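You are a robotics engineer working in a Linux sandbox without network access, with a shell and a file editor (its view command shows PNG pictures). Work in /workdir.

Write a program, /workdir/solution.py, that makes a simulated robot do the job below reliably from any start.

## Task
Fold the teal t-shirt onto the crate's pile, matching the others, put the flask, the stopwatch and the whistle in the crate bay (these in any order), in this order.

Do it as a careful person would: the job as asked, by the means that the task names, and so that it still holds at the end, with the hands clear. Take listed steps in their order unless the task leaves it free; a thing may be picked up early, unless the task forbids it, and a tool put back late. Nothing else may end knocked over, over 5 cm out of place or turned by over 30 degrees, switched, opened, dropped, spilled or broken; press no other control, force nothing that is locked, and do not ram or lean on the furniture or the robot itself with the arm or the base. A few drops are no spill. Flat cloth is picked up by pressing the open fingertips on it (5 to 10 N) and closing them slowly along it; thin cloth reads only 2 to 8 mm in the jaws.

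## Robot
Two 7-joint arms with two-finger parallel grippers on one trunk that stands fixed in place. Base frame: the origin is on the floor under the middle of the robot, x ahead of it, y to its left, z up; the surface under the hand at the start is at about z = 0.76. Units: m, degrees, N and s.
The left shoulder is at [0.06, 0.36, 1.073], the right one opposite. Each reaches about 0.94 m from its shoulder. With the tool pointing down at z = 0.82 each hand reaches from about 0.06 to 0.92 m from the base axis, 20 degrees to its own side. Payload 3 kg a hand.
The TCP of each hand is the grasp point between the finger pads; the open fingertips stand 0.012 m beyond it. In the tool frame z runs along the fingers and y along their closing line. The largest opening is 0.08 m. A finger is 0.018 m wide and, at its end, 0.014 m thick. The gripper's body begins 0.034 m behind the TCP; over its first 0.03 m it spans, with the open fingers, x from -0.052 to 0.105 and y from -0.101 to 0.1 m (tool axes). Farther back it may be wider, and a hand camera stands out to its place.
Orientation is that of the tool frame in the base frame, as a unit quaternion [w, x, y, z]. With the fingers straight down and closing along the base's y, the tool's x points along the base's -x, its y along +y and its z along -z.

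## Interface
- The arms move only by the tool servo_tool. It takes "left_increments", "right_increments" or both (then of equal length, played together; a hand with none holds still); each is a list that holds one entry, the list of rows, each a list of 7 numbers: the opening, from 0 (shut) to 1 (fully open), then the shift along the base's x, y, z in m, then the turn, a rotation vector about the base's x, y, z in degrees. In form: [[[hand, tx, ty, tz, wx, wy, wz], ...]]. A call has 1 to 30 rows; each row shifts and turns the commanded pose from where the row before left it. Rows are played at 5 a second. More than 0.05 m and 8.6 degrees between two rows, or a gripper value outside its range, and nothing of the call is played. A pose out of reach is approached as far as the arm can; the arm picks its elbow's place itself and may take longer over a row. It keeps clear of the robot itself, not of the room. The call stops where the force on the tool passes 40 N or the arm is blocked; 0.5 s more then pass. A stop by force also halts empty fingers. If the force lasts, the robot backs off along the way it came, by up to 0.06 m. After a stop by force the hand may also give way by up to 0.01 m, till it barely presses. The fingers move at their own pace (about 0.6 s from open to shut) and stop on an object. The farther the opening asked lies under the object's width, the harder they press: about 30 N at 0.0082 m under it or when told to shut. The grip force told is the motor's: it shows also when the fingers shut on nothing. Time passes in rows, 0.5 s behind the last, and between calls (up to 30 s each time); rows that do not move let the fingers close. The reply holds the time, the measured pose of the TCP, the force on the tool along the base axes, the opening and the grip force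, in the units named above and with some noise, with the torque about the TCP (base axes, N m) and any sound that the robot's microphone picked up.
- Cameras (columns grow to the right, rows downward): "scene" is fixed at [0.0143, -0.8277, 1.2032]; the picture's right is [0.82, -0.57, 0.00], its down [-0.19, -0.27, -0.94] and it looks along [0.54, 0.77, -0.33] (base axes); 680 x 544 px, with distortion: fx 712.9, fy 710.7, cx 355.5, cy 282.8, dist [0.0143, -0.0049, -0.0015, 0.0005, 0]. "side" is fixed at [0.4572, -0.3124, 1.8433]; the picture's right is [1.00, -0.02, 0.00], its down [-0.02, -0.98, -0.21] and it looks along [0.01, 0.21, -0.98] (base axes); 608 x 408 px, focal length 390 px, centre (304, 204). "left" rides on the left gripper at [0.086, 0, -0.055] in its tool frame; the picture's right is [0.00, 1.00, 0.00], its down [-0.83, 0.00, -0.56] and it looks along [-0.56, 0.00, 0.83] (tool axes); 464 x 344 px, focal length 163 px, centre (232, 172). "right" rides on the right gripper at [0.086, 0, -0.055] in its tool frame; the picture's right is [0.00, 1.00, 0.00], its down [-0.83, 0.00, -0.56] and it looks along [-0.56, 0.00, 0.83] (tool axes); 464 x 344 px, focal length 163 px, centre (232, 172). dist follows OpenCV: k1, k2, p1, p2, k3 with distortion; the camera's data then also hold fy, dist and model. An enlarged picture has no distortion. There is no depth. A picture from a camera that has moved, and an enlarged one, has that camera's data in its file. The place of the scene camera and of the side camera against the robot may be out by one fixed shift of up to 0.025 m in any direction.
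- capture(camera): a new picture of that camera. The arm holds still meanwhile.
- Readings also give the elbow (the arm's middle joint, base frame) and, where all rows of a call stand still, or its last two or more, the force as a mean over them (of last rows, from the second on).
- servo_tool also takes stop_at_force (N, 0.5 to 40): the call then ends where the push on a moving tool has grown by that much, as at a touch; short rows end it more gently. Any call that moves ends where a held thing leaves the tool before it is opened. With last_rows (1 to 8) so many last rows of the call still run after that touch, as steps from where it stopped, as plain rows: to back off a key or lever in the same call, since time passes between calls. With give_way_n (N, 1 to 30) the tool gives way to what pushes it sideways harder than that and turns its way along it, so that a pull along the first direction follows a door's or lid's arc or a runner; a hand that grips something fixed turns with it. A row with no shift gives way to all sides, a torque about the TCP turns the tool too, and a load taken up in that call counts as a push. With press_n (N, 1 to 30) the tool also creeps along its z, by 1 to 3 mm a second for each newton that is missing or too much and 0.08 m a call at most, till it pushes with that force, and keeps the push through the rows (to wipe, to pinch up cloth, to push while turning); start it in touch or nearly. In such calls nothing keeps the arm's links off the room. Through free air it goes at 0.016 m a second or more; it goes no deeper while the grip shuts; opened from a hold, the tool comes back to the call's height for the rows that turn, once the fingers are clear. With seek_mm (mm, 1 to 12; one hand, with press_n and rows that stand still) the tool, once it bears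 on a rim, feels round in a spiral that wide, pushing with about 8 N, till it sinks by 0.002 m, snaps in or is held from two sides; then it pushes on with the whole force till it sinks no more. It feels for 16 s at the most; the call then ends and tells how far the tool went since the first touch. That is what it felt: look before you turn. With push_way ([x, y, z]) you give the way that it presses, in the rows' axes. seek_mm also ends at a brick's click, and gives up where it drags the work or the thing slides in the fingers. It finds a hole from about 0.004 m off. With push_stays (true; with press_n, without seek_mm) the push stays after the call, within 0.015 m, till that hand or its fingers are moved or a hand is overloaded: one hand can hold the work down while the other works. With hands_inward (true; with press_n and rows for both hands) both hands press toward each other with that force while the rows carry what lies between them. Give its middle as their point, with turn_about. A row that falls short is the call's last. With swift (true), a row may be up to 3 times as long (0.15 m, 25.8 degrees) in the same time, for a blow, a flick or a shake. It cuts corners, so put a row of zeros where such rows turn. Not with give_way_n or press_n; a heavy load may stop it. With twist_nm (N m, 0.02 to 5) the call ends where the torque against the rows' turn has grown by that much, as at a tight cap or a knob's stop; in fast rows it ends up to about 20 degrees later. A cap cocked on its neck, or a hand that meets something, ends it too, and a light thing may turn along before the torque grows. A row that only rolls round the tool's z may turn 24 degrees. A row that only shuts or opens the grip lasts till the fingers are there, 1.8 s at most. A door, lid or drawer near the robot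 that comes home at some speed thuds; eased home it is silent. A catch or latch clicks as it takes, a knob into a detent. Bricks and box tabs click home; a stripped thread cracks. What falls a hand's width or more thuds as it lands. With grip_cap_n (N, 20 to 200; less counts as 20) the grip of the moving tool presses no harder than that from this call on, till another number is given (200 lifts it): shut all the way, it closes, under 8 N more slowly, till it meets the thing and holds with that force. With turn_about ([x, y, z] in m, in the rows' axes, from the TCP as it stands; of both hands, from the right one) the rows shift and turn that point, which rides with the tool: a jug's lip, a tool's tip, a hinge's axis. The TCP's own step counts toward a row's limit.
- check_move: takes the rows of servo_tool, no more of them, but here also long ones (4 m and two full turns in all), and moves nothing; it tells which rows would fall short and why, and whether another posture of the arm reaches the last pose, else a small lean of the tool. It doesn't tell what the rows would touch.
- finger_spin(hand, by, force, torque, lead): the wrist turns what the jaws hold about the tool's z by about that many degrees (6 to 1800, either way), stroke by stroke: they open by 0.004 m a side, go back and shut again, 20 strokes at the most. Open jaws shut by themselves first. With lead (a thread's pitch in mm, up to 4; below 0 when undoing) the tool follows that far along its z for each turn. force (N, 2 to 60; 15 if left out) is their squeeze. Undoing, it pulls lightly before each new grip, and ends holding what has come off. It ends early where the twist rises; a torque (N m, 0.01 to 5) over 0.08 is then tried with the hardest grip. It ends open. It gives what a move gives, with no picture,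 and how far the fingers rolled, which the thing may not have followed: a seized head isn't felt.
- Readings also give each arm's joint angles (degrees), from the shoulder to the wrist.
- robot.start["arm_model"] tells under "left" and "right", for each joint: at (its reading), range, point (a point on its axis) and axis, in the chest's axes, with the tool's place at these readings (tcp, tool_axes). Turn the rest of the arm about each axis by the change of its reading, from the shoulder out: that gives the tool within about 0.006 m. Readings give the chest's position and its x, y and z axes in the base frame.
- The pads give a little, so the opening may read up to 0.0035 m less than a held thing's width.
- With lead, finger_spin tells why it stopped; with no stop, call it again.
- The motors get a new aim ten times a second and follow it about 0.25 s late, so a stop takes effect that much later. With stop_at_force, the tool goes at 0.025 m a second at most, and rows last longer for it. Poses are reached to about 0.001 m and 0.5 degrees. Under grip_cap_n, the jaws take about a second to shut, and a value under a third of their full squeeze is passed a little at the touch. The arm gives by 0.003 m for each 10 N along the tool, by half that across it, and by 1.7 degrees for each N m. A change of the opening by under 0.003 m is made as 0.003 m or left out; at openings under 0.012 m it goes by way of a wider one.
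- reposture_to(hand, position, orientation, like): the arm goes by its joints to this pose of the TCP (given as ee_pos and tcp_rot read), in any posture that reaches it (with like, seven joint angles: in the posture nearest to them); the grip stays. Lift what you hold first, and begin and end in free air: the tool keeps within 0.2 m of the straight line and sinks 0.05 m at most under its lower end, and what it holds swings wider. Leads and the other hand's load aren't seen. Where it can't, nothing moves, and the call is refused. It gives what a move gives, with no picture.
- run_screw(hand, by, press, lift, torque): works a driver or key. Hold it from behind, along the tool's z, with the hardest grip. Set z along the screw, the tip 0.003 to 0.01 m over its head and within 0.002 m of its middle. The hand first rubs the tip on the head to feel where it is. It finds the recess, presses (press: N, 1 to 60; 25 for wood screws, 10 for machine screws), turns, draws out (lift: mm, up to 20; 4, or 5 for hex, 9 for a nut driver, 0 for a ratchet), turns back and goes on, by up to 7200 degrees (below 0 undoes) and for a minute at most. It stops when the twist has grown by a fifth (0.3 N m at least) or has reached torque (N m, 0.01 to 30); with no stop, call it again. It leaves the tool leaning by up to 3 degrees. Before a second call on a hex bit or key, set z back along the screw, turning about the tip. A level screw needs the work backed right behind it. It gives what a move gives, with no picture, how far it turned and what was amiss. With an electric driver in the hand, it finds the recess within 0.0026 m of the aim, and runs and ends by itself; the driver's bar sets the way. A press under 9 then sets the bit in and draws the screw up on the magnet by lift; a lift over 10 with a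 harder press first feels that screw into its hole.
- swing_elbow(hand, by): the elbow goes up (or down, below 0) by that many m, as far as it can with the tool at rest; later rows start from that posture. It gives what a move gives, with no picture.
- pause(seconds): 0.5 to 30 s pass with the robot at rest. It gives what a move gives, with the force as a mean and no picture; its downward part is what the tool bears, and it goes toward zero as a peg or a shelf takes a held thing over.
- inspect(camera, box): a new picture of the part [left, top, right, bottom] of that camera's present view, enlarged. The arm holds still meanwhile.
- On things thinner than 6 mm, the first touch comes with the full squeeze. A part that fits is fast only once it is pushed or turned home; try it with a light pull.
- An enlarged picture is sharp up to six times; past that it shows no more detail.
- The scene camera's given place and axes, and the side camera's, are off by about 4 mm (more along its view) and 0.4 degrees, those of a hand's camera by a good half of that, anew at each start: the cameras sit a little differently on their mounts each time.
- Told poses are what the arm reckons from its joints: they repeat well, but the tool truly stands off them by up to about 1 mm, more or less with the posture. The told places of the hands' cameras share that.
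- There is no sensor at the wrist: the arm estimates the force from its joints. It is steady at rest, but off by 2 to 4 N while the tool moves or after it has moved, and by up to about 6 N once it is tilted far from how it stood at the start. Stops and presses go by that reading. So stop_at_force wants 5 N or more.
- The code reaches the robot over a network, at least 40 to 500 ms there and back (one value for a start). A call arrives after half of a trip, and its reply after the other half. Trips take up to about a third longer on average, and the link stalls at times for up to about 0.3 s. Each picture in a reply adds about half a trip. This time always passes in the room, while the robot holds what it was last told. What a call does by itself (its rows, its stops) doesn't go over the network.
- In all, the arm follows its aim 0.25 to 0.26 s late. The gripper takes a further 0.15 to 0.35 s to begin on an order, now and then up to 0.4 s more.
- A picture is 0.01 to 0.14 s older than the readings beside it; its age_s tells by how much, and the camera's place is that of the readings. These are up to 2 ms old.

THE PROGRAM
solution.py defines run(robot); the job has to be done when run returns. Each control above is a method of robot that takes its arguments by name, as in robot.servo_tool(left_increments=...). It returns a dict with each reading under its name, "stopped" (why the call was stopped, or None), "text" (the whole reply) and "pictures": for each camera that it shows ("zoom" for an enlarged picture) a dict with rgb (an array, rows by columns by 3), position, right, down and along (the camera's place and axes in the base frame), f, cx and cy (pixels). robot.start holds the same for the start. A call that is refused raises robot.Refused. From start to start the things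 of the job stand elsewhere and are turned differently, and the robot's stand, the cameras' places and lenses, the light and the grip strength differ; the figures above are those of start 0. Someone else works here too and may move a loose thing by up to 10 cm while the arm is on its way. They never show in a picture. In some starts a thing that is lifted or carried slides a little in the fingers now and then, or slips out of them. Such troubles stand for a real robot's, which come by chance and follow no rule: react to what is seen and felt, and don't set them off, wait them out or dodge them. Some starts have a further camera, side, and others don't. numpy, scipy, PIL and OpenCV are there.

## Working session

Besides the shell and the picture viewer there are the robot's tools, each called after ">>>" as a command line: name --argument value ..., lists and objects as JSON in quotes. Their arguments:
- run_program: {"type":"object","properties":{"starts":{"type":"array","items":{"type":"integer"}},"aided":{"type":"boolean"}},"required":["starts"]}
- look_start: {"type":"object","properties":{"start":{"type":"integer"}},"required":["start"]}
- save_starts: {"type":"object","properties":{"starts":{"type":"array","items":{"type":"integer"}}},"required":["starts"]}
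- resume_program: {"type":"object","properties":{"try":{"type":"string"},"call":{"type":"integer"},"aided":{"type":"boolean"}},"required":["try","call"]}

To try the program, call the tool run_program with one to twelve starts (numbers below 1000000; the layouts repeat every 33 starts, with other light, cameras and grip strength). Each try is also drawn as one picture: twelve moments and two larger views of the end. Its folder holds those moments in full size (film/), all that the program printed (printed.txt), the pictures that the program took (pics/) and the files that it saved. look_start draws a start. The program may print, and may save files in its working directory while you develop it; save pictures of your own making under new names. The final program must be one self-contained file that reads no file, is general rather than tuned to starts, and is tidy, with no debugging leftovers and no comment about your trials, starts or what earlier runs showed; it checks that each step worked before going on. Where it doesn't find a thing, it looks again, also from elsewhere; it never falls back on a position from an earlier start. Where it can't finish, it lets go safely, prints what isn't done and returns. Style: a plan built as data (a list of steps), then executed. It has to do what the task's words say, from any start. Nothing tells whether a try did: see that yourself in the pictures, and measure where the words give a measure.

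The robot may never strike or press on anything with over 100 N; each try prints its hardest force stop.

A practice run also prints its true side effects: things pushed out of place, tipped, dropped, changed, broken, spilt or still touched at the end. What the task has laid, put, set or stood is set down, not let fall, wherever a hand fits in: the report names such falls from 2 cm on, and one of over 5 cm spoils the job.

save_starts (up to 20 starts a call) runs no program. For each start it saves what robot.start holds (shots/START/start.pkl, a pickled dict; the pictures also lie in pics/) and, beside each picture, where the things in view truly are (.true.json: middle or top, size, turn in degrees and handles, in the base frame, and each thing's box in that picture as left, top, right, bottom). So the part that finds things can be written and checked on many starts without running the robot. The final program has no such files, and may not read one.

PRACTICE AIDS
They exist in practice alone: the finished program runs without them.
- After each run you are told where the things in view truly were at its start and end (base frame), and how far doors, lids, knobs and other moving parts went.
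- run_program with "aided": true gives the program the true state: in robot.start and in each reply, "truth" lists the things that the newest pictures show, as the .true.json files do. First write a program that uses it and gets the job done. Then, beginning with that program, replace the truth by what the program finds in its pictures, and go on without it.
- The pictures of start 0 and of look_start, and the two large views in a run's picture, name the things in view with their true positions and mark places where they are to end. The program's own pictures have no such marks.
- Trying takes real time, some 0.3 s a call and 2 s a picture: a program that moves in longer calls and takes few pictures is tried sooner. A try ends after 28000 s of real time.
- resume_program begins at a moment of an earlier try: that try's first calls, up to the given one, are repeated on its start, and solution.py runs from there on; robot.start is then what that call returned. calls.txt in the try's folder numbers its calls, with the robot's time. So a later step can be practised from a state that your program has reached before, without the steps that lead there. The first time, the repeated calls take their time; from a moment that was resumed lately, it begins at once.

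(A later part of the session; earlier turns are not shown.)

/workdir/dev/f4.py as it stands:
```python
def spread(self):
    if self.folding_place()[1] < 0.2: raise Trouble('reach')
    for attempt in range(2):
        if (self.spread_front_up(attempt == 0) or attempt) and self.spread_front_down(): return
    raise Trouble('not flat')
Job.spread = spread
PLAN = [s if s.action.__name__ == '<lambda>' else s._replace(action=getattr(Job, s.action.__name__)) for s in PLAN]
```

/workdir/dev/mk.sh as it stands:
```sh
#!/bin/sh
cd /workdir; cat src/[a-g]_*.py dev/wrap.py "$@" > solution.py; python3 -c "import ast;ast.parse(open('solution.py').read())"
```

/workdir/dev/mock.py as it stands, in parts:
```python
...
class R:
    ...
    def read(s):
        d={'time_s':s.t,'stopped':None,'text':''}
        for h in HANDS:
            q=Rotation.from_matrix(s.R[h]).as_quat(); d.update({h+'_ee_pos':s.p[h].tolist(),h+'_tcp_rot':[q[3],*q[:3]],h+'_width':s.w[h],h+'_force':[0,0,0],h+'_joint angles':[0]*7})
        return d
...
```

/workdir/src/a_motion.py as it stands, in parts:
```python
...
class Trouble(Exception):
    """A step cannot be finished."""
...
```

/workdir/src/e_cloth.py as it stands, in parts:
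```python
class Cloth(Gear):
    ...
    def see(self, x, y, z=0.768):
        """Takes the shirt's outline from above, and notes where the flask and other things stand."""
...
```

```bash
cd /workdir && cat src/e_cloth.py src/f_shirt.py
```

```text
class Cloth(Gear):
    """Handles cloth; places are given in the frame of the table's edge."""

    def __init__(self, robot):
        super().__init__(robot)
        self.shirt = self.flask = self.clutter = None

    def hold(self, hand, x, y, z, yaw=None, grip=0.0, level=False, inward=0.0, floor=TABLE):
        """A pose that reaches the place; if not told otherwise the fingers close along x and the camera points outwards."""
        yaw = -90.0 * SIDE[hand] if yaw is None else yaw
        return reach(hand, self.edge.world(x, y), z, self.edge.yaw + yaw, grip, level, floor, -inward * SIDE[hand] * self.edge.y)

    def pair(self, x, y, z, half, inward=0.0, floor=TABLE, turn=0.0, **pace):
        """A leg for both hands, each half to its side of the place."""
        places = {h: Frame((x, y), turn).world(0.0, SIDE[h] * half) for h in HANDS}
        return {**{h: self.hold(h, *xy, z, inward=inward, floor=floor) for h, xy in places.items()}, **pace}

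    def farthest(self, leg_at, low=0.13, high=0.6):
        """The largest x for which the hands reach the leg that leg_at makes of it."""
        for _ in range(8):
            x = (low + high) / 2
            leg = leg_at(x)
            low, high = (x, high) if min(slack(h, leg[h]) for h in HANDS if h in leg) >= 0 else (low, x)
        return low

    def clearance(self, p, bay=None):
        """How far the gripper's body at pose p stays clear of the crate and the flask; the camera may dip into the bay."""
        points = body(p)
        x, y = (bay or self.bay).local(points).T
        boxes = ((0.0145, 0.0705, 0.14, BAY_RIM), (0.144, 0.2, 0.14, LOW_RIM), (PILE_AHEAD, 0.125, 0.115, PILE_TOP))
        gaps = np.min([np.max([abs(x - middle) - long, abs(y) - wide, points[:, 2] - top], 0) for middle, long, wide, top in boxes], 0)
        gaps = np.where(BODY[:, 0] > 0.06, np.maximum(gaps, np.minimum(0.05 - abs(x), 0.134 - abs(y))), gaps)
        if self.flask is not None:
            beside = np.linalg.norm(points[:, :2] - self.flask, axis=1) - GEAR['flask']['radius'] - 0.008
            gaps = np.minimum(gaps, np.maximum(beside, points[:, 2] - BOARD - FLASK_HEIGHT))
        return gaps.min()

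    def strain(self, hand, p, bay=None):
        """A cost for pose p, in degrees of lean; it is large where the hand cannot go there."""
        gap = self.clearance(p, bay)
        lack = max(-slack(hand, p), 0) + max(0.012 - gap, 0) + 0.03 * (gap < 0.002) + (not wrist_allows(hand, p, p[3]))
        return np.hypot(p[4], p[5]) + 3000 * lack

    def see(self, x, y, z=0.768):
        """Takes the shirt's outline from above, and notes where the flask and other things stand."""
        for height, aside in ((1.2, 0.0), (1.28, -0.15), (1.28, 0.15)):
            centre = np.array([x, y + aside])
            place = self.edge.world(*centre)
            hand = 'right' if slack('right', pose(place, 1.2, 0.0)) > -0.1 else 'left'
            view = self.look(place, hand, height)
            flask = find_flask(view, self.edge.world(0.06, -0.08), 0.2)
            self.flask = flask[0] if flask else self.flask
            shirt = find_shirt(view, self.edge, self.bay, centre, z)
            if shirt:
                self.shirt, self.clutter = shirt, self.edge.local(find_clutter(view, place))
                return shirt
        raise Trouble('the shirt was not found')

    def grab(self, spots, opening=0.5, z=0.78, push=8, inward=0.0, thickest=0.0062):
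        """Pinches cloth; spots gives for each hand the place, the yaw and the way to go farther in after a miss."""
        todo, misses = list(spots), dict.fromkeys(spots, 0)
        for attempt in range(3):
            low = {h: self.hold(h, *(np.add(xy, 0.008 * misses[h] * np.array(deeper))), z, yaw, opening + 0.1 * misses[h], True, inward * (abs(yaw) == 90))
                   for h, (xy, yaw, deeper) in spots.items() if h in todo}
            rise = {h: 0.07 if not attempt else 0.0 if self.has_cloth(h) else 0.02 for h in todo}
            self.go({**{h: raised(p, rise[h]) for h, p in low.items()}, 'rows': 3}, {**low, 'step': 0.035})
            if max(self.place(h)[2] for h in todo) > z + 0.025:
                break
            self.pinch(todo, push + attempt)
            misses = {h: n + (self.width(h) < 0.0018) for h, n in misses.items()}
            todo = [h for h in todo if not self.has_cloth(h) or not (attempt or 0.0018 < self.width(h) < thickest)]
            if not todo:
                return True
        self.let_go(list(spots))
        return False

    def has_cloth(self, hand):
        return 0.0007 < self.width(hand) < 0.016

    def approach(self, spots, opening, inward=0.0):
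        """Brings empty hands over the places that they are to pinch."""
        wide = 0.06 * (len(spots) - 1)
        self.travel({h: self.hold(h, xy[0], xy[1] + SIDE[h] * wide, 0.96, yaw, opening, inward=inward) for h, (xy, yaw, _) in spots.items()})

    def let_go(self, hands, opening=0.4):
        for ramp in ((0.25, 0.5, 0.75, 1.0), (1.0, 1.0)):
            self.send({h: [[max(opening * f, self.aim[h][6]), 0, 0, 0, 0, 0, 0] for f in ramp] for h in hands})
            if min(map(self.width, hands)) > 0.06 * opening:
                break
        for h in hands:
            self.aim[h][:3], self.aim[h][6] = self.place(h), opening
        self.go({h: raised(self.aim[h], 0.07) for h in hands})

    def fold_over(self, start, end):
        """With one hand, takes the cloth's edge at start and lays it down at end; a crosswise pinch takes up more of the flap."""
        way, length = unit(np.subtract(end, start)), np.linalg.norm(np.subtract(end, start))

        def effort(choice):
            hand, yaw, inward, inset = choice
            first, last = self.hold(hand, *(start + inset * way), 0.775, yaw, level=True, inward=inward), self.hold(hand, *end, 0.787, yaw)
            return self.strain(hand, first) + 0.3 * self.strain(hand, last) + 0.3 * abs(wrap(yaw, 180)) + 0.05 * abs(yaw) + 8 * (hand == 'left') + 1800 * inset
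        turns = [(yaw, 0) for yaw in (0, 20, -20, 40, -40, 65, -65, 90, -90, 180, -180)] + [(90, 12), (-90, -12)]
        hand, yaw, inward, inset = min(((h, *turn, inset) for h in HANDS for turn in turns for inset in np.arange(0, min(0.18 * length, 0.04), 0.008)), key=effort)
        start, end = start + inset * way, end - (0.16 * length * np.sin(np.radians(yaw)) ** 2 + 0.3 * inset) * way
        spots = {hand: (start, yaw, way)}
        self.approach(spots, 0.5, inward)
        if self.grab(spots, inward=inward):
            apex, foot = 0.4 * np.linalg.norm(end - start), self.aim[hand][2]
            self.go(*({hand: self.hold(hand, *(start + f * (end - start)), foot + f * (0.787 - foot) + k * apex, yaw), 'step': 0.035}
                      for f, k in ((0.15, 0.5), (0.5, 1.0), (0.85, 0.55), (1.0, 0.0))))
            self.let_go([hand])

    def carry(self, *legs):
        """Moves both hands with cloth in them; a leg that falls short does not keep the next ones from being tried."""
        legs = list(legs)
        while legs and self.go(*legs) and all(map(self.has_cloth, HANDS)):
            gaps = [sum(np.linalg.norm(leg[h][:3] - self.place(h)) for h in HANDS) for leg in legs]
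            legs = legs[int(np.argmin(gaps)) + 1:]
        return all(map(self.has_cloth, HANDS))


SHIRT_LENGTH, SHIRT_WIDTH, NECK, SHOULDER_SLOPE = 0.478, 0.344, 0.11, 0.33
SLEEVE_LINE, FLAP_EDGE, HEM_ON_TABLE = -0.445, 0.05, 0.467


class Shirt(Cloth):
    """Spreads and folds the shirt."""

    line = skew = hem = collar = None

    def nearest_hang(self):
        """How near to the robot the hands can hold the shirt up."""
        return max(0.015, 0.325 - self.edge.origin @ self.edge.x)

    def least_lean(self, hand, xy, yaws=(-90, -80, -70, -60, -50)):
        """Of these yaws the first with which the hand pinches there nearly upright, else the best; and its lean."""
        def lean(yaw):
            return self.strain(hand, self.hold(hand, *xy, 0.775, yaw, level=True))
        yaw = min(yaws, key=lambda y: max(lean(y), 20))
        return yaw, lean(yaw)

    def fetch(self, xy, least):
        """With the right hand, draws a place of the shirt to the left till the left hand reaches it; gives where it then lies."""
        def handy(place):
            return self.least_lean('left', place)[1] < 30 and np.linalg.norm(self.edge.world(*place) - SHOULDER['right'][:2]) > 0.28
        shifts = sorted((np.array([k * d, d]) for d in np.arange(least, 0.3, 0.02) for k in (0.2, 0.0, 0.5, 0.8)), key=lambda s: round(s[1], 3))
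        goal = next((xy + s for s in shifts if handy(xy + s)), xy)
        spots = {'right': (xy, 90, (0, -1))}
        if goal[1] > xy[1]:
            self.approach(spots, 0.45)
            if self.grab(spots, 0.45, 0.783, thickest=0.016):
                self.go({'right': self.at('right', z=0.79)}, {'right': self.hold('right', *(goal + [0, 0.008]), 0.785), 'step': 0.03})
                self.let_go(['right'])
            self.see(*self.shirt.middle, 0.765)
        return goal

    def take_sleeves(self, heaped):
        """Pinches the shirt's left and right ends; a heap is first drawn out by its near flap, which bares the other sleeve."""
        shirt = self.see(0.15, -0.55)
        left = self.fetch(shirt.near_flap(), 0.06) if heaped else self.fetch(shirt.tip((0, 1), 0.025), 0.0)
        shirt = self.shirt
        left, right = shirt.rim(left, (0, 1), 0.017), shirt.rim(shirt.tip((0, -1), 0.014), (0, -1), 0.011)
        left[0], right[0] = max(left[0], 0.016), max(right[0], 0.016)
        yaw = self.least_lean('left', left)[0]
        spots = {'right': (right, 90, (0, 1)), 'left': (left, yaw, (0, -1))}
        if left[1] - right[1] < 0.16:
            return False
        self.approach(spots, 0.5, 12)
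        if not self.grab(spots, 0.55, 0.783, inward=12, thickest=0.016):
            return False
        self.go({h: self.hold(h, *(xy + [0, 0.04 * SIDE[h]]), 0.86, yaw) for h, (xy, yaw, _) in spots.items()})
        return True

    def spread_front_up(self, heaped):
        """Hangs the shirt by its sleeves and draws it away over the table; tells whether the hem then lies straight."""
        if self.take_sleeves(heaped):
            x = self.nearest_hang()
            path = ((0.07, 1.05, 0.17), (0.0, 1.13, 0.225), (0.0, 1.04, 0.225), (0.04, 0.94, 0.225), (0.17, 0.85, 0.225), (0.315, 0.82, 0.225))
            if not self.carry(*(self.pair(x + ahead, SLEEVE_LINE, z, half) for ahead, z, half in path)):
                self.bring_back()
        self.let_go(HANDS, 0.7)
        shirt = self.see(0.19, SLEEVE_LINE)
        widths = [-np.diff(shirt.sides(shirt.near + x))[0] for x in (0.035, 0.1)]
        return all(abs(w - SHIRT_WIDTH) < 0.022 for w in widths)

    def bring_back(self):
        """After a slip, lays what is still held down on the table."""
        for hand in filter(self.has_cloth, HANDS):
            self.go({other(hand): self.rest(other(hand))})
            self.go({hand: self.hold(hand, 0.36, SLEEVE_LINE + 0.1 * SIDE[hand], max(self.aim[hand][2], 1.0))},
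                    {hand: self.hold(hand, 0.2, SLEEVE_LINE + 0.1 * SIDE[hand], 0.83), 'step': 0.035})

    def folding_place(self):
        """The line on which the shirt is best folded, and how far the hem can be drawn along it."""
        def hem(y):
            corner = max(self.farthest(lambda x: {h: self.hold(h, x, y + (0.04 if h == 'left' else 0.165), 0.775, -30 * SIDE[h], level=True)}) for h in HANDS)
            return min(self.farthest(lambda x: self.pair(x, y, 0.805, 0.156)), corner + 0.035, min(0.46 + 0.6 * self.nearest_hang(), 0.5))

        def merit(y):
            clear_of_bay = y < -0.48 and hem(y) > HEM_ON_TABLE
            return min(hem(y), self.farthest(lambda x: self.pair(x, y, 0.8, 0.08, 12)) + 0.05) - 0.4 * abs(y + 0.45) + 0.03 * clear_of_bay
        y = max((-0.45, -0.42, -0.39, -0.485), key=merit)
        return y, hem(y)

    def spread_front_down(self):
        """Hangs the shirt by its hem and lays it down away from the robot; tells whether it then lies flat."""
        shirt, spots = self.shirt, {}
        for hand in HANDS:
            y = shirt.sides(shirt.near + 0.035)[HANDS.index(hand)] - SIDE[hand] * 0.017
            spots[hand] = (np.array([max(shirt.ends(y)[0] + 0.009, 0.016), y]), -90 * SIDE[hand], (1, 0))
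        self.approach(spots, 0.62)
        if self.grab(spots, 0.62):
            half, (y, hem) = np.linalg.norm(spots['left'][0] - spots['right'][0]) / 2, self.folding_place()
            if hem < HEM_ON_TABLE:
                path = ((-0.045, 1.25), (-0.015, 0.95), (0.085, 0.85), (hem, 0.805))
            else:
                path = ((0.015, 1.25), (0.025, 1.2), (0.285, 0.97), (self.farthest(lambda x: self.pair(x, y, 0.795, half), high=hem), 0.795))
            first = self.nearest_hang()
            path = ((first + 0.1, 1.0), (max(first, 0.055), 1.27), *path)
            if not self.carry(*(self.pair(x, y, z, half, step=0.03 if z < 0.9 else 0.048) for x, z in path)):
                self.bring_back()
            self.let_go(HANDS)
        shirt = self.see(0.24, self.folding_place()[0])
        widths = [-np.diff(shirt.sides(shirt.far - x))[0] for x in (0.045, 0.1, 0.15)]
        return all(-0.035 < w - SHIRT_WIDTH < 0.022 for w in widths) and shirt.far - shirt.near > 0.3 and len(shirt.printed) < 150

    def spread(self):
        line = self.folding_place()[0]
        if self.farthest(lambda x: self.pair(x, line, 0.8, 0.08, 12)) < 0.22:
            raise Trouble('it lies out of the reach of one hand')
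        for attempt in range(4):
            if (self.spread_front_up(attempt == 0) or attempt % 2) and self.spread_front_down():
                return
        raise Trouble('the shirt does not lie flat')

    def axis(self, x):
        """Where the shirt's middle line lies at x."""
        return self.line + self.skew * (x - self.hem + 0.07)

    def fold_side(self, x, side, crease, allowed, slant=0.0, drift=0.0):
        """Folds the edge at x over a crease along the shirt, if it lies farther out than allowed; a narrow flap would spring back."""
        y = self.axis(x)
        out = side * (self.shirt.sides(x)[int(side < 0)] - y)
        if out > allowed:
            inner = min(2 * (crease + side * drift) - out + 0.007, FLAP_EDGE)
            self.fold_over((x, y + side * (out - 0.011)), (max(x - slant, 0.027), y + side * inner))
        return out > allowed

    def look_along(self):
        return self.see(max(self.hem - 0.2, 0.16), self.line)

    def fold_at(self, x, crease, **how):
        for _ in range(3):
            if not any([self.fold_side(x, side, crease, 0.135, **how) for side in (1, -1)]):
                return
            self.look_along()

    def tuck(self, allowed=0.124):
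        """Folds in whatever still sticks out at the sides."""
        for _ in range(3):
            xs = np.arange(max(self.shirt.near + 0.015, 0.027), self.shirt.far - 0.015, 0.005)
            out = ndimage.uniform_filter1d(np.array([self.shirt.sides(x) - self.axis(x) for x in xs]) * [1, -1], 3, axis=0)
            if not any([self.fold_side(xs[out[:, k].argmax()], side, 0.1, allowed) for k, side in enumerate((1, -1))]):
                return
            self.look_along()

    def measure(self):
        """Takes the flat shirt's middle line, hem and collar; a hem may be rolled under, a collar hang over the edge."""
        shirt = self.shirt
        xs = shirt.far - np.linspace(0.05, 0.19, 8)
        slope, offset = np.polyfit(xs, [shirt.sides(x).mean() for x in xs], 1)
        far, shoulders = shirt.ends(offset + slope * shirt.far)[1], -np.diff(shirt.sides(0.03))[0] / 2
        self.collar = shirt.near if shirt.near > 0.004 else far - SHIRT_LENGTH
        if shoulders < 0.195 and far > 0.41:
            self.collar = max(self.collar, 0.024 - SHOULDER_SLOPE * (shoulders - NECK / 2))
        self.hem = max(far, self.collar + SHIRT_LENGTH - 0.012)
        self.line, self.skew = offset + slope * (far - 0.07), np.clip(0.8 * slope, -0.06, 0.06)
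        return far

    def fold_sides(self):
        far = self.measure()
        corner = self.farthest(lambda x: {'right': self.hold('right', x, self.line + 0.165, 0.775, 20, level=True, floor=TABLE + 0.004)})
        self.fold_at(np.clip(corner, far - 0.06, far - 0.035), 0.106)
        self.fold_at(max(self.collar + 0.135, 0.027), np.interp(self.collar, [-0.09, -0.04], [0.095, 0.102]), slant=0.018, drift=0.007)
        self.tuck()
        self.hem = max(self.hem, self.shirt.ends(self.line)[1])
        self.collar = max(self.collar, self.hem - SHIRT_LENGTH)

    def left_grip(self, xy, bay=None):
        """The strain of the left hand at a pinch beside the right one, and the yaw that keeps it least."""
        poses = {yaw: self.hold('left', *xy, 0.78, yaw, level=True, inward=12 * (yaw == -90)) for yaw in (-90, -75, -60)}
        return min((self.strain('left', p, bay) + 0.8 * (yaw + 90), yaw) for yaw, p in poses.items())

    def take_pair(self, x_of, y, half, **how):
        """Pinches with both hands, each half to its side of y and at the x that x_of gives there; gives their middle."""
        how = {'opening': 0.55, 'z': 0.783, **how}
        for inward, out in ((12, half), (18, half + 0.004)):
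            left, right = (np.array([x_of(y + SIDE[h] * out), y + SIDE[h] * out]) for h in HANDS)
            spots = {'left': (left, self.left_grip(left)[1], (1, 0)), 'right': (right, 90, (1, 0))}
            self.approach(spots, how['opening'], inward)
            if self.grab(spots, inward=inward, **how):
                return np.mean([self.edge.local(self.place(h))[0] for h in HANDS])
        raise Trouble('the shirt could not be pinched')

    def overhang(self):
        """How far the collar hangs over the table's edge."""
        return max(-self.collar, 0.0) if self.shirt.near < 0.004 else 0.0

    def hitch(self):
        """Draws a collar that hangs far over the table's edge up onto the table."""
        overhang, y = self.overhang(), self.shirt.sides(0.04).mean()
        x = self.take_pair(lambda y: max(0.035, 0.1 - overhang), y, 0.08, thickest=0.016)
        path = ((0.02, 0.81), (0.02 + 0.6 * overhang, 0.83), (0.035 + overhang, 0.8))
        if self.carry(*(self.pair(x + ahead, y, z, 0.08, 12, step=0.03) for ahead, z in path)):
            self.collar = -0.02
        self.let_go(HANDS)
        self.look_along()

    def fold_in_half(self):
        """Lays the collar on the hem; after a slip it takes the collar back and begins again."""
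        for _ in range(3):
            for _ in range(2):
                if self.overhang() > 0.055:
                    self.hitch()
            self.tuck()
            left, right = self.shirt.sides(self.shirt.near + 0.035)
            y, half = (left + right) / 2, np.clip((left - right) / 2 - 0.013, 0.077, 0.086)
            x = self.take_pair(lambda y: max(self.shirt.ends(y)[0], 0.008) + 0.007, y, half)
            deep = np.clip(x + self.overhang() - 0.022, 0.0, 0.06) if self.overhang() else 0.0
            goal = self.line + np.clip(y - self.axis(x), -0.015, 0.015)
            end = min(self.hem - 0.033 - deep, self.farthest(lambda x: self.pair(x, goal, 0.8, half, 12)))
            arc = np.array([(-0.415, 0.03), (-0.375, 0.09), (-0.28, 0.15), (-0.19, 0.16), (-0.05, 0.075), (0.0, 0.0)]) * (1 - deep / 0.206)
            laid = self.carry(*(self.pair(end + ahead, np.interp(ahead, [-0.4, 0.0], [y, goal]), 0.8 + rise, half, 12, step=0.033) for ahead, rise in arc))
            if not laid:
                self.go(self.pair(x, y, 0.8, half, 12, step=0.03))
            self.let_go(HANDS)
            if laid:
                self.see(end - 0.09, self.line, 0.778)
                return
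            self.look_along()
        raise Trouble('the shirt kept slipping from the fingers')
```

```bash
cd /workdir && cat src/g_pile.py src/d_gear.py
```

```text
class Job(Shirt):
    """Lays the folded shirt on the pile, drawing the crate within reach for that."""

    home = None

    def crate_shift(self):
        """The least shift of the crate that brings the far edge of its pile within reach of both hands."""
        x, y = self.edge.local(self.bay.origin)

        def lack(dy):
            return x + PILE_AHEAD + 0.12 - self.farthest(lambda far: self.pair(far, y + dy, 1.05, 0.085, 12, 0.82), high=0.7)
        for dy in np.arange(0, -0.185, -0.02):
            if lack(dy) <= 0:
                return np.array([0.0, dy])
        if lack(-0.18) < 0.03:
            return np.array([-0.015, -0.18])
        board_end = -0.2 if self.flask is None else self.edge.local(self.flask)[1] - BOARD_PAST_FLASK
        dy = next((dy for dy in np.arange(np.clip(board_end - 0.165 - y, -0.36, -0.32), -0.39, -0.02) if lack(dy) < x - 0.02), -0.4)
        return np.array([-np.clip(lack(dy) + 0.005, 0.0, x - 0.015), dy])

    def piece_shift(self, bay):
        """The least shift of the folded shirt that leaves room for the crate at this place, and for the left hand."""
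        shirt, (x, wall) = self.shirt, self.edge.local(bay.world(0.0, -0.14))
        corner = np.array([shirt.near + 0.008, shirt.sides(shirt.near + 0.03, 0.015)[0] - 0.022])
        shifts = [np.array([min(near - shirt.near, 0.0), min(wall - gap - corner[1], wall - 0.012 - shirt.left, 0.0)])
                  for near in (shirt.near, x - 0.008, max(x - 0.105, 0.022)) for gap in (0.037, 0.057, 0.082, 0.107, 0.132)]

        def cost(shift):
            beyond = self.clutter - shift - [shirt.far, shirt.right]
            met = ((beyond[:, 0] < 0) & (beyond[:, 1] > 0) & (self.clutter[:, 1] < shirt.right)).sum()
            return self.left_grip(corner + shift, bay)[0] + 40 * np.linalg.norm(shift) - 200 * shift[1] + 10 * shift.any() + met
        return min(shifts, key=cost)

    def push_piece(self, shift):
        """Slides the folded shirt under the open fingertips."""
        middle = self.shirt.middle
        x, y = middle + 0.07 * unit(shift)
        self.travel({'right': self.hold('right', x, y, 0.86, grip=1.0)})
        self.go({'right': self.hold('right', x, y, 0.787, grip=1.0, level=True), 'step': 0.03})
        count = int(np.clip(np.linalg.norm(shift) / 0.014, 6, 24))
        step = (self.edge.world(*shift) - self.edge.origin) / count
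        self.send({'right': [[1, 0, 0, 0, 0, 0, 0]] * 4 + [[1, *step, 0, 0, 0, 0]] * count}, press_n=5.5)
        self.aim['right'][:3] = self.place('right')
        self.go({'right': self.at('right', z=0.88)})
        self.see(*(middle + shift), 0.778)

    def slide_crate(self, *stops):
        """Takes the bay's left wall and leads the crate through these frames."""
        def on_wall(frame, z, grip):
            return reach('left', frame.world(-0.015, 0.137), z, frame.yaw - 180, grip, True, lean=10 * frame.x)
        self.travel({'left': on_wall(self.bay, 1.0, 0.5)}, clear=1.0)
        if not (self.go({'left': on_wall(self.bay, 0.84, 0.5)}) or self.go({'left': on_wall(self.bay, 0.803, 0.5)}, stop_at_force=14)):
            self.go({'left': self.at('left', grip=0.0), 'rows': 3})
            if self.width('left') > 0.002:
                self.go(*({'left': on_wall(frame, 0.803, 0.0), 'step': 0.018} for frame in stops))
                self.bay = Frame(self.place('left'), self.aim['left'][3] + 180).moved(0.015, -0.137)
        self.let_go(['left'])
        self.go({'left': self.at('left', z=1.0)})
        self.find_bay()

    def make_room(self, bay):
        for _ in range(2):
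            shift = self.piece_shift(bay)
            if np.linalg.norm(shift) > 0.009:
                self.push_piece(shift + 0.004 * unit(shift))

    def draw_crate(self):
        home = self.bay
        self.find_bay()
        dx, dy = self.crate_shift()
        beside, goal = self.bay.moved(0, dy), self.bay.moved(dx, dy)
        self.make_room(goal)
        for allowed in (0.01, 0.035, 0.035):
            if np.linalg.norm(goal.origin - self.bay.origin) > allowed:
                self.home = home
                self.slide_crate(beside, goal)
                self.see(*self.shirt.middle, 0.778)
                self.make_room(self.bay)

    def return_crate(self):
        """Slides the crate home, leaving no less room in front of it than there was."""
        if not self.home:
            return
        corners = np.array([[-0.056, -0.056, 0.344], [-0.14, 0.14, 0.0]])
        for attempt in range(4):
            off = self.home.local(self.bay.world(*corners)) - corners.T
            if np.linalg.norm(off, axis=1).max() < 0.035 and off[:2, 0].min() > -0.006 * (1 + attempt):
                return
            if attempt < 3:
                goal = self.home.moved(0.012, 0.0, 2.0)
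                self.slide_crate(goal.moved(0, goal.local(self.bay.origin)[1]), goal)
        raise Trouble('the crate is not back in its place')

    def lay_on_pile(self):
        """Lifts the folded shirt by its fold and lays it from the pile's far edge to its near edge; after an early slip it begins again."""
        pile = Frame(self.edge.local(self.bay.world(PILE_AHEAD, 0.004)), wrap(self.bay.yaw - self.edge.yaw))
        for _ in range(3):
            left, right = self.shirt.sides(self.shirt.near + 0.03, 0.015)
            half, y = np.clip((left - right) / 2 - 0.022, 0.08, 0.11), (left + right) / 2
            x = self.take_pair(lambda y: self.shirt.ends(y)[0] + 0.008, y, half, opening=0.62, z=0.785, push=9)

            def above(ahead, z):
                return self.pair(x + ahead, y, z, half, 12, 0.82, step=0.03)

            def over(ahead, z, step=0.03):
                return self.pair(*pile.world(ahead, 0.0), z, half, 12, 0.82, pile.yaw, step=step)
            far = self.farthest(lambda ahead: over(ahead, 1.055), -0.1, 0.14)
            laying = [over(far, 1.08), over(far, 1.05, 0.02), over(far - 0.015, 1.015, 0.015), over(-0.045, 0.89, 0.025), over(-0.1, 0.838, 0.02)]
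            held = self.carry(above(0.02, 0.86), above(0.08, 0.97), above(0.1, 1.08), *laying)
            there = abs(pile.local(self.edge.local((self.place('left') + self.place('right')) / 2))[1]) < 0.1
            if not held:
                self.go(*(laying[-2:] if there else [above(0.05, max(self.aim['left'][2] - 0.1, 0.83)), above(0.0, 0.8)]))
            self.let_go(HANDS)
            if held or there:
                return
            self.see(x + 0.1, y, 0.778)
        raise Trouble('the shirt kept slipping from the fingers')

    def check_pile(self):
        """Looks that the pile's outline is still that of one folded shirt."""
        pile = self.bay.moved(PILE_AHEAD, 0.004)
        view = self.look(pile.origin, z=1.15)
        for patch in view.patches(view.teal(), PILE_TOP + 0.017, pile.origin, 0.25)[:1]:
            edges = np.percentile(pile.local(patch), [0.5, 99.5], axis=0)
            if (abs(abs(edges) - PILE_SIZE / 2) < 0.025).all() and (abs(edges[1] - edges[0] - PILE_SIZE) < 0.03).all():
                return
        raise Trouble('the shirt does not match the pile')


Step = namedtuple('Step', 'name text action needs')

PLAN = [
    Step('survey', 'find the crate', Job.survey, None),
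    Step('spread', 'spread the shirt front down', Job.spread, 'survey'),
    Step('sides', 'fold in its sides', Job.fold_sides, 'spread'),
    Step('half', 'fold it in half', Job.fold_in_half, 'sides'),
    Step('draw', 'draw the crate within reach', Job.draw_crate, 'half'),
    Step('pile', 'lay the shirt on the pile', Job.lay_on_pile, 'draw'),
    Step('match', 'see that it matches the pile', Job.check_pile, 'pile'),
    Step('home', 'put the crate back', Job.return_crate, 'survey'),
    Step('flask', 'put the flask in the bay', lambda job: job.stow('flask'), 'survey'),
    Step('stopwatch', 'put the stopwatch in the bay', lambda job: job.stow('stopwatch'), 'survey'),
    Step('whistle', 'put the whistle in the bay', lambda job: job.stow('whistle'), 'survey'),
]


def run(robot):
    job, done = Job(robot), {None}
    for step in PLAN:
        try:
            if step.needs not in done:
                raise Trouble('an earlier step failed')
            step.action(job)
            done.add(step.name)
        except (Trouble, robot.Refused) as trouble:
            print('Not done: %s (%s).' % (step.text, trouble))
            job.free_hands()


GEAR = {
    'flask': dict(find=find_flask, width=(0.036, 0.056), opening=1.0, radius=0.026, slot=0.1, hold=0.108),
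    'stopwatch': dict(find=find_stopwatch, width=(0.044, 0.058), opening=0.9, radius=0.034, slot=-0.033, hold=0.015),
    'whistle': dict(find=find_whistle, width=(0.011, 0.028), opening=0.47, radius=0.034, slot=-0.089, hold=0.015),
}
OUTLOOKS = [(-0.08, 0.0, 1.1, 0.2), (-0.04, 0.15, 1.06, 0.2), (-0.04, -0.15, 1.06, 0.2), (0.0, 0.0, 1.2, 0.32),
            (0.1, 0.3, 1.1, 0.25), (0.1, -0.3, 1.1, 0.25)]


class Gear(Room):
    """Puts the small things in the crate's bay."""

    def in_bay(self, xy):
        return bool((abs(self.bay.local(xy)) < [0.05, 0.134]).all())

    def spot(self, name, view, hand, centre, radius):
        """Place and direction of a thing, taken from an enlarged picture where that shows it."""
        find = GEAR[name]['find']
        rough = find(view, centre, radius)
        near = self.close_up(hand, view, rough[0] if rough else centre, BOARD + 0.02, 0.13 if rough else radius)
        return find(near, rough[0] if rough else centre, 0.04 if rough else radius) or rough

    def search(self, name, first):
        """Looks for a thing in front of the crate and farther round it, beginning with the given one of its outlooks."""
        for x, y, z, radius in np.roll(OUTLOOKS, -first, axis=0):
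            centre = self.bay.world(x, y)
            hand = self.best_hand(centre, self.bay.origin)
            view = self.look(centre, hand, z)
            found = self.spot(name, view, hand, centre, radius)
            if found:
                others = {n: GEAR[n]['find'](view, centre, radius) for n in GEAR if n != name}
                return found, {n: f[0] for n, f in others.items() if f}
        raise Trouble('the %s was not found' % name)

    def grasp_yaw(self, name, hand, xy, way, others):
        """The turn of the hand that grips the thing rightly and leaves the most room round fingers and body."""
        def room(yaw):
            frame = Frame(xy, yaw)
            fingers = frame.world(*np.meshgrid([-0.01, 0.01], np.array([-1, 1]) * (0.04 * GEAR[name]['opening'] + 0.016)))
            gaps = [(abs(self.bay.local(fingers) - [0.144, 0.0]) - [0.2, 0.14]).max(-1).min()]
            for n, place in others.items():
                tall = n == 'flask'
                outline = body(pose(xy, 0.0, yaw))[:, :2] if tall else fingers
                gaps.append(np.linalg.norm(outline - place, axis=-1).min() - GEAR[n]['radius'])
            return min(*gaps, 0.02) - 1e-5 * abs(wrap(yaw - self.bay.yaw))
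        if way is None:
            return bearing(hand, xy)
        offsets = (0, 180) if name == 'whistle' else (0, 15, -15, 30, -30, 180, 165, 195, 150, 210)
        yaws = [way + o + 360 * k for o in offsets for k in (-2, -1, 0, 1)]
        yaws = [y for y in yaws if wrist_allows(hand, xy, y)]
        return max(yaws, key=lambda y: room(y) - 1e-5 * abs(y - self.bay.yaw))

    def touch_down(self, hand, lowest, step=0.004):
        """Lowers the hand till it, or what it holds, meets something, and eases off."""
        rows = [[self.aim[hand][6], 0, 0, -step, 0, 0, 0]] * min(max(int(np.ceil((self.place(hand)[2] - lowest) / step)), 1), 28)
        self.send({hand: rows}, stop_at_force=7)
        self.aim[hand][:3] = self.place(hand)

    def pick(self, name, hand, xy, way, others):
        """Takes the thing up; gives the pose at which it was gripped, or None if it is not in the hand."""
        kind = GEAR[name]
        for _ in range(4):
            yaw = self.grasp_yaw(name, hand, xy, way, others)
            self.travel({hand: reach(hand, xy, BOARD + kind['hold'] + 0.1, yaw, 1.0)})
            found = self.spot(name, self.picture(hand), hand, xy, 0.13)
            if not found:
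                return None
            moved = np.linalg.norm(found[0] - xy)
            xy, way = found
            if moved < 0.015:
                break
        if way is not None:
            yaw = min((self.grasp_yaw(name, hand, xy, way, others) + 180 * k for k in (-2, -1, 0, 1, 2)), key=lambda y: abs(y - yaw))
        z = BOARD + kind['hold']
        above = [{hand: reach(hand, xy, z + rise, yaw, kind['opening'], True), 'step': 0.025, 'rows': 3} for rise in (0.05, 0.012 * (name != 'flask'))]
        if self.go(*above):
            return None
        if name != 'flask':
            self.touch_down(hand, TABLE + 0.008, 0.002)
            self.go({hand: self.at(hand, z=self.aim[hand][2] + 0.002)})
        taken = self.at(hand, grip=0.0)
        self.go({hand: taken, 'rows': 4}, grip_cap_n=40)
        if self.holds(name, hand):
            self.go({hand: raised(taken, 0.03), 'step': 0.015}, {hand: raised(taken, 0.09)})
        return taken if self.holds(name, hand) else None

    def holds(self, name, hand):
        low, high = GEAR[name]['width']
        return low < self.width(hand) < high

    def set_down(self, name, hand, taken):
        """Lowers the thing in its slot as level as it lay; if it meets something, tries a little aside, and at last takes it back."""
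        slot, floor = GEAR[name]['slot'], BAY_FLOOR + GEAR[name]['hold']
        xy = self.bay.world(0.0, slot)
        yaws = [y for y in self.bay.yaw + np.array([0, -180, 180]) if wrist_allows(hand, xy, y)]
        yaw = yaws[0] if abs(yaws[0] - bearing(hand, xy)) < 100 else yaws[-1]
        lean, over = taken[4:6] @ direction(taken[3]) * direction(yaw), max(taken[2] + 0.09, 0.95)
        self.go({hand: self.at(hand, z=over)}, {hand: reach(hand, xy, over, yaw, lean=lean), 'step': 0.035})
        for x, y in ((0.0, 0.0), (0.0, -0.006), (-0.01, 0.005), (0.01, -0.004), (0.0, -0.012)):
            if not self.holds(name, hand):
                break
            xy = self.bay.world(x, slot + y * np.sign(slot if name != 'stopwatch' else 1))
            above = reach(hand, xy, floor + 0.06, yaw, level=True, lean=lean)
            if not self.go({hand: self.at(hand, z=max(self.aim[hand][2], above[2]))}, {hand: above, 'step': 0.025}):
                self.touch_down(hand, floor - 0.02)
                if self.aim[hand][2] < floor + (0.02 if name == 'flask' else 0.009):
                    break
        else:
            self.go({hand: self.at(hand, z=over)}, {hand: raised(taken, over - taken[2])}, {hand: raised(taken, 0.03)})
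            self.touch_down(hand, taken[2] - 0.01)
        self.open_and_leave(hand)

    def open_and_leave(self, hand):
        grip = min((self.width(hand) + 0.008) / 0.08, 1.0)
        self.go({hand: self.at(hand, grip=grip), 'rows': 4})
        self.go({hand: self.at(hand, z=self.aim[hand][2] + 0.05), 'step': 0.02}, {hand: self.at(hand, z=max(self.aim[hand][2] + 0.06, 0.98))})

    def free_hands(self):
        """Sets down whatever a hand still holds, and lifts the hands clear."""
        for hand in HANDS:
            if self.aim[hand][6] == 0 and self.width(hand) > 0.001:
                self.touch_down(hand, TABLE + 0.015)
            if self.aim[hand][6] == 0 or self.aim[hand][2] < 0.95:
                self.open_and_leave(hand)

    def stow(self, name):
        """Puts one thing in the bay, and looks that it lies there."""
        for attempt in range(6):
            self.find_bay()
            (xy, way), others = self.search(name, attempt // 2)
            if self.in_bay(xy):
                return
            if attempt == 5:
                break
            hand = self.best_hand(xy, self.bay.world(0.0, GEAR[name]['slot']), self.bay.origin, measure=slack if way is None else ease)
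            taken = self.pick(name, hand, xy, way, others)
            if taken is None:
                self.open_and_leave(hand)
            else:
                self.set_down(name, hand, taken)
        raise Trouble('the %s is not in the bay' % name)
```

```bash
cd /workdir && python3 - <<'E'
p='src/f_shirt.py'
s=open(p).read()
old="""                self.see(end - 0.09, self.line, 0.778)
                return
"""
new="""                piece = self.see(end - 0.09, self.line, 0.778)
                if not 0.17 < piece.far - piece.near < 0.33:
                    raise Trouble('the folded shirt has the wrong length')
                return
"""
assert old in s
open(p,'w').write(s.replace(old,new))
E
sh dev/mk.sh dev/f4.py && timeout 500 python3 dev/mock.py 2>&1 | tail -25; cat dev/wrap.py | head -80
```

```text
Traceback (most recent call last):
  File "/workdir/dev/mock.py", line 37, in <module>
    for s in PLAN[1:8]: s.action(j)
                        ~~~~~~~~^^^
  File "<string>", line 1286, in spread
  File "<string>", line 1226, in g
  File "<string>", line 877, in spread_front_up
  File "<string>", line 1226, in g
  File "<string>", line 860, in take_sleeves
  File "<string>", line 1226, in g
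  File "<string>", line 751, in see
  File "<string>", line 1226, in g
  File "<string>", line 529, in look
  File "<string>", line 499, in travel
  File "<string>", line 486, in fly
  File "<string>", line 476, in unlock
  File "<string>", line 460, in reposture
AttributeError: 'R' object has no attribute 'reposture_to'


# ---- development wrapper: logging and pictures only
import os, time, pickle, traceback
T0 = time.time(); LOG = open('log.txt', 'w'); NOW = {'t': 0.0, 'n': 0}
START = os.getcwd().split('start')[-1].split('_')[0]
def log(*a): print('%5.0f %5.1f' % (time.time() - T0, NOW['t']), *a, file=LOG, flush=True)
def r3(v): return np.round(np.asarray(v, float), 3).tolist()
def ortho(pic, c, half, res, z, yaw):
    n = int(round(2 * half / res)); a = (np.arange(n) - n / 2) * res
    A, Bb = np.meshgrid(-a, -a, indexing='ij'); cs, sn = np.cos(np.radians(yaw)), np.sin(np.radians(yaw))
    d = np.stack([c[0] + cs * A - sn * Bb, c[1] + sn * A + cs * Bb, np.full_like(A, z)], -1) - pic['position']
    w = np.maximum(d @ pic['along'], 1e-3)
    im = cv2.remap(np.ascontiguousarray(pic['rgb'][:, :, ::-1]), (pic['cx'] - .5 + pic['f'] * (d @ pic['right']) / w).astype('f4'), (pic['cy'] - .5 + pic['f'] * (d @ pic['down']) / w).astype('f4'), cv2.INTER_CUBIC)
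    for g in np.arange(-.3, .31, .1):
        for k in np.arange(-.3, .31, .1): cv2.drawMarker(im, (int(n / 2 + g / res), int(n / 2 + k / res)), (0, 0, 255), cv2.MARKER_CROSS, 4)
    return im
def _wrap(cls, name, after=None, quiet=False):
    f = getattr(cls, name)
    def g(self, *a, **k):
        if not quiet: log('>', name, *[r3(v) if isinstance(v, (np.ndarray, float)) else v for v in a if not isinstance(v, (View, Frame, dict)) and not callable(v)])
        NOW.setdefault('stack', []).append(name)
        try: r = f(self, *a, **k)
        except Exception as e:
            log('  !', name, repr(e)); 
            if not isinstance(e, Trouble): log(traceback.format_exc())
            raise
        finally: NOW['stack'].pop()
        if after: after(self, r, *a, **k)
        return r
    setattr(cls, name, g)
def _sent(s, st, rows, **o):
    NOW['t'] = s.reading['time_s']
    log('   ', len(next(iter(rows.values()))), st or '', *['%s %s w%.4f f%s j3 %.0f' % (h[0], r3(s.place(h)), s.width(h), s.reading[h + '_force'], s.reading[h + '_joint angles'][2]) for h in rows])
def _went(s, st, *legs, **o):
    if st: log('STOPPED', st, {h: [round(float(slack(h, l[h])), 3) for l in legs if h in l] for h in HANDS}, [l[:200] for l in s.reading['text'].split('\n') if not l.startswith(('left_', 'right_', 'chest', 'time_s', 'truth', 'left joints', 'right joints'))][:2])
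def _looked(s, v, xy, *a, **k):
    tag = (NOW['stack'] or ['top'])[-1] if (NOW['stack'] or ['top'])[-1] != 'see' else NOW['stack'][-2]
    NOW['n'] += 1; cloth = 'see' in NOW['stack']
    pickle.dump({'pic': v.camera, 'xy': xy, 'bay': s.bay and (s.bay.origin, s.bay.yaw), 'edge': s.edge and (s.edge.origin, s.edge.yaw)}, open('%02d_%s.pkl' % (NOW['n'], tag), 'wb'))
    half = 0.36 if cloth else 0.26
    im = ortho(v.camera, xy, half, half / 240, 0.765 if cloth else 0.8, s.bay.yaw if s.bay else 0)
    cv2.putText(im, '%s %s' % (START, tag), (4, 22), 0, 0.8, (0, 0, 255), 2); cv2.imwrite('v%02d_%s.png' % (NOW['n'], tag), im)
_u = Room.untwist
def _untwist(s, h):
    j = s.reading[h + '_joint angles']; t = s.reading['time_s']; _u(s, h)
    if s.reading['time_s'] != t: log('untwist', h, j, '->', s.reading[h + '_joint angles'], 'dur %.1f' % (s.reading['time_s'] - t), s.reading['stopped'])
    elif abs(j[2]) > 18 and s.aim[h][2] > 0.95: log('untwist refused', h, j)
Room.untwist = _untwist
_wrap(Arms, 'send', _sent, True); _wrap(Room, 'go', _went, True); _wrap(Room, 'look', _looked, True)
_wrap(Arms, 'pinch', lambda s, r, hands, *a, **k: log('PINCH', *['%s w%.4f z%.4f lean%s yaw%.0f' % (h, s.width(h), s.place(h)[2], s.aim[h][4:6].round(), s.aim[h][3]) for h in hands]), True)
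_wrap(Room, 'survey', lambda s, r: log('bay', r3(s.bay.origin), r3(s.bay.yaw), 'edge', r3(s.bay.local(s.edge.origin)), r3(s.edge.yaw)))
_wrap(Room, 'find_bay', lambda s, r: log('bay', r3(s.bay.origin), r3(s.bay.yaw)))
_wrap(Gear, 'spot', lambda s, r, n, *a: log('spot', n, r and (r3(r[0]), r[1] and round(r[1]))), True)
for n in ('stow', 'search', 'set_down'): _wrap(Gear, n)
_wrap(Gear, 'pick', lambda s, r, *a: log('picked', r))
for n in ('spread', 'take_sleeves', 'spread_front_up', 'spread_front_down', 'bring_back', 'fold_sides', 'tuck', 'hitch', 'fold_in_half', 'folding_place'):
    _wrap(Shirt, n, lambda s, r, *a, n=n, **k: r is not None and log('=', n, r))
for n in ('crate_shift', 'free_hands', 'piece_shift', 'push_piece', 'slide_crate', 'draw_crate', 'return_crate', 'lay_on_pile', 'check_pile'):
    _wrap(Job, n, lambda s, r, *a, n=n, **k: r is not None and log('=', n, r))
_wrap(Cloth, 'fold_over')
def _seen(s, o, *a, **k):
    log('SEEN x', r3([o.near, o.far]), 'y', r3([o.left, o.right]), 'sides', [np.round(o.sides(x) * 1000).astype(int).tolist() for x in np.linspace(o.near + 0.03, o.far - 0.03, 5)], 'flask', s.flask is not None and r3(s.edge.local(s.flask)), 'print', len(o.printed), r3(o.printed.mean(0)) if len(o.printed) else '')
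_wrap(Cloth, 'see', _seen, True)
def play(j, steps):
    for s in steps:
        try: s.action(j) if s.action.__name__ == '<lambda>' else getattr(j, s.action.__name__)()
        except Exception as e:
            log('FAILED', s.text, repr(e), traceback.format_exc()); print('failed', s.text); return
def resumed(robot, pkl, z=0.768, yaws=(0, 0)):
    d = pickle.load(open(pkl, 'rb')); j = Job(robot); j.bay = Frame(*d['bay']); j.edge = Frame(*d['edge'])
    for h, y in zip(HANDS, yaws): j.settle_aim(h, [j.at(h, yaw=y, grip=0.0 if j.width(h) < 0.016 else min(1, j.width(h) / 0.08))])
    j.shirt = find_shirt(View(d['pic']), j.edge, j.bay, j.edge.local(d['xy']), z); NOW['stack'] = []; NOW['n'] = 50
    return j
def variant():
    q = open('/workdir/tmp/queue').read().split(); open('/workdir/tmp/queue', 'w').write(' '.join(q[1:])); log('VARIANT', q[0]); return q[0]
def snap(j, cam, tag, box=None):
    p = (j.robot.inspect(camera=cam, box=box)['pictures']['zoom'] if box else j.robot.capture(camera=cam)['pictures'][cam]); NOW['n'] += 1
    cv2.imwrite('s%02d_%s.png' % (NOW['n'], tag), p['rgb'][:, :, ::-1])
```

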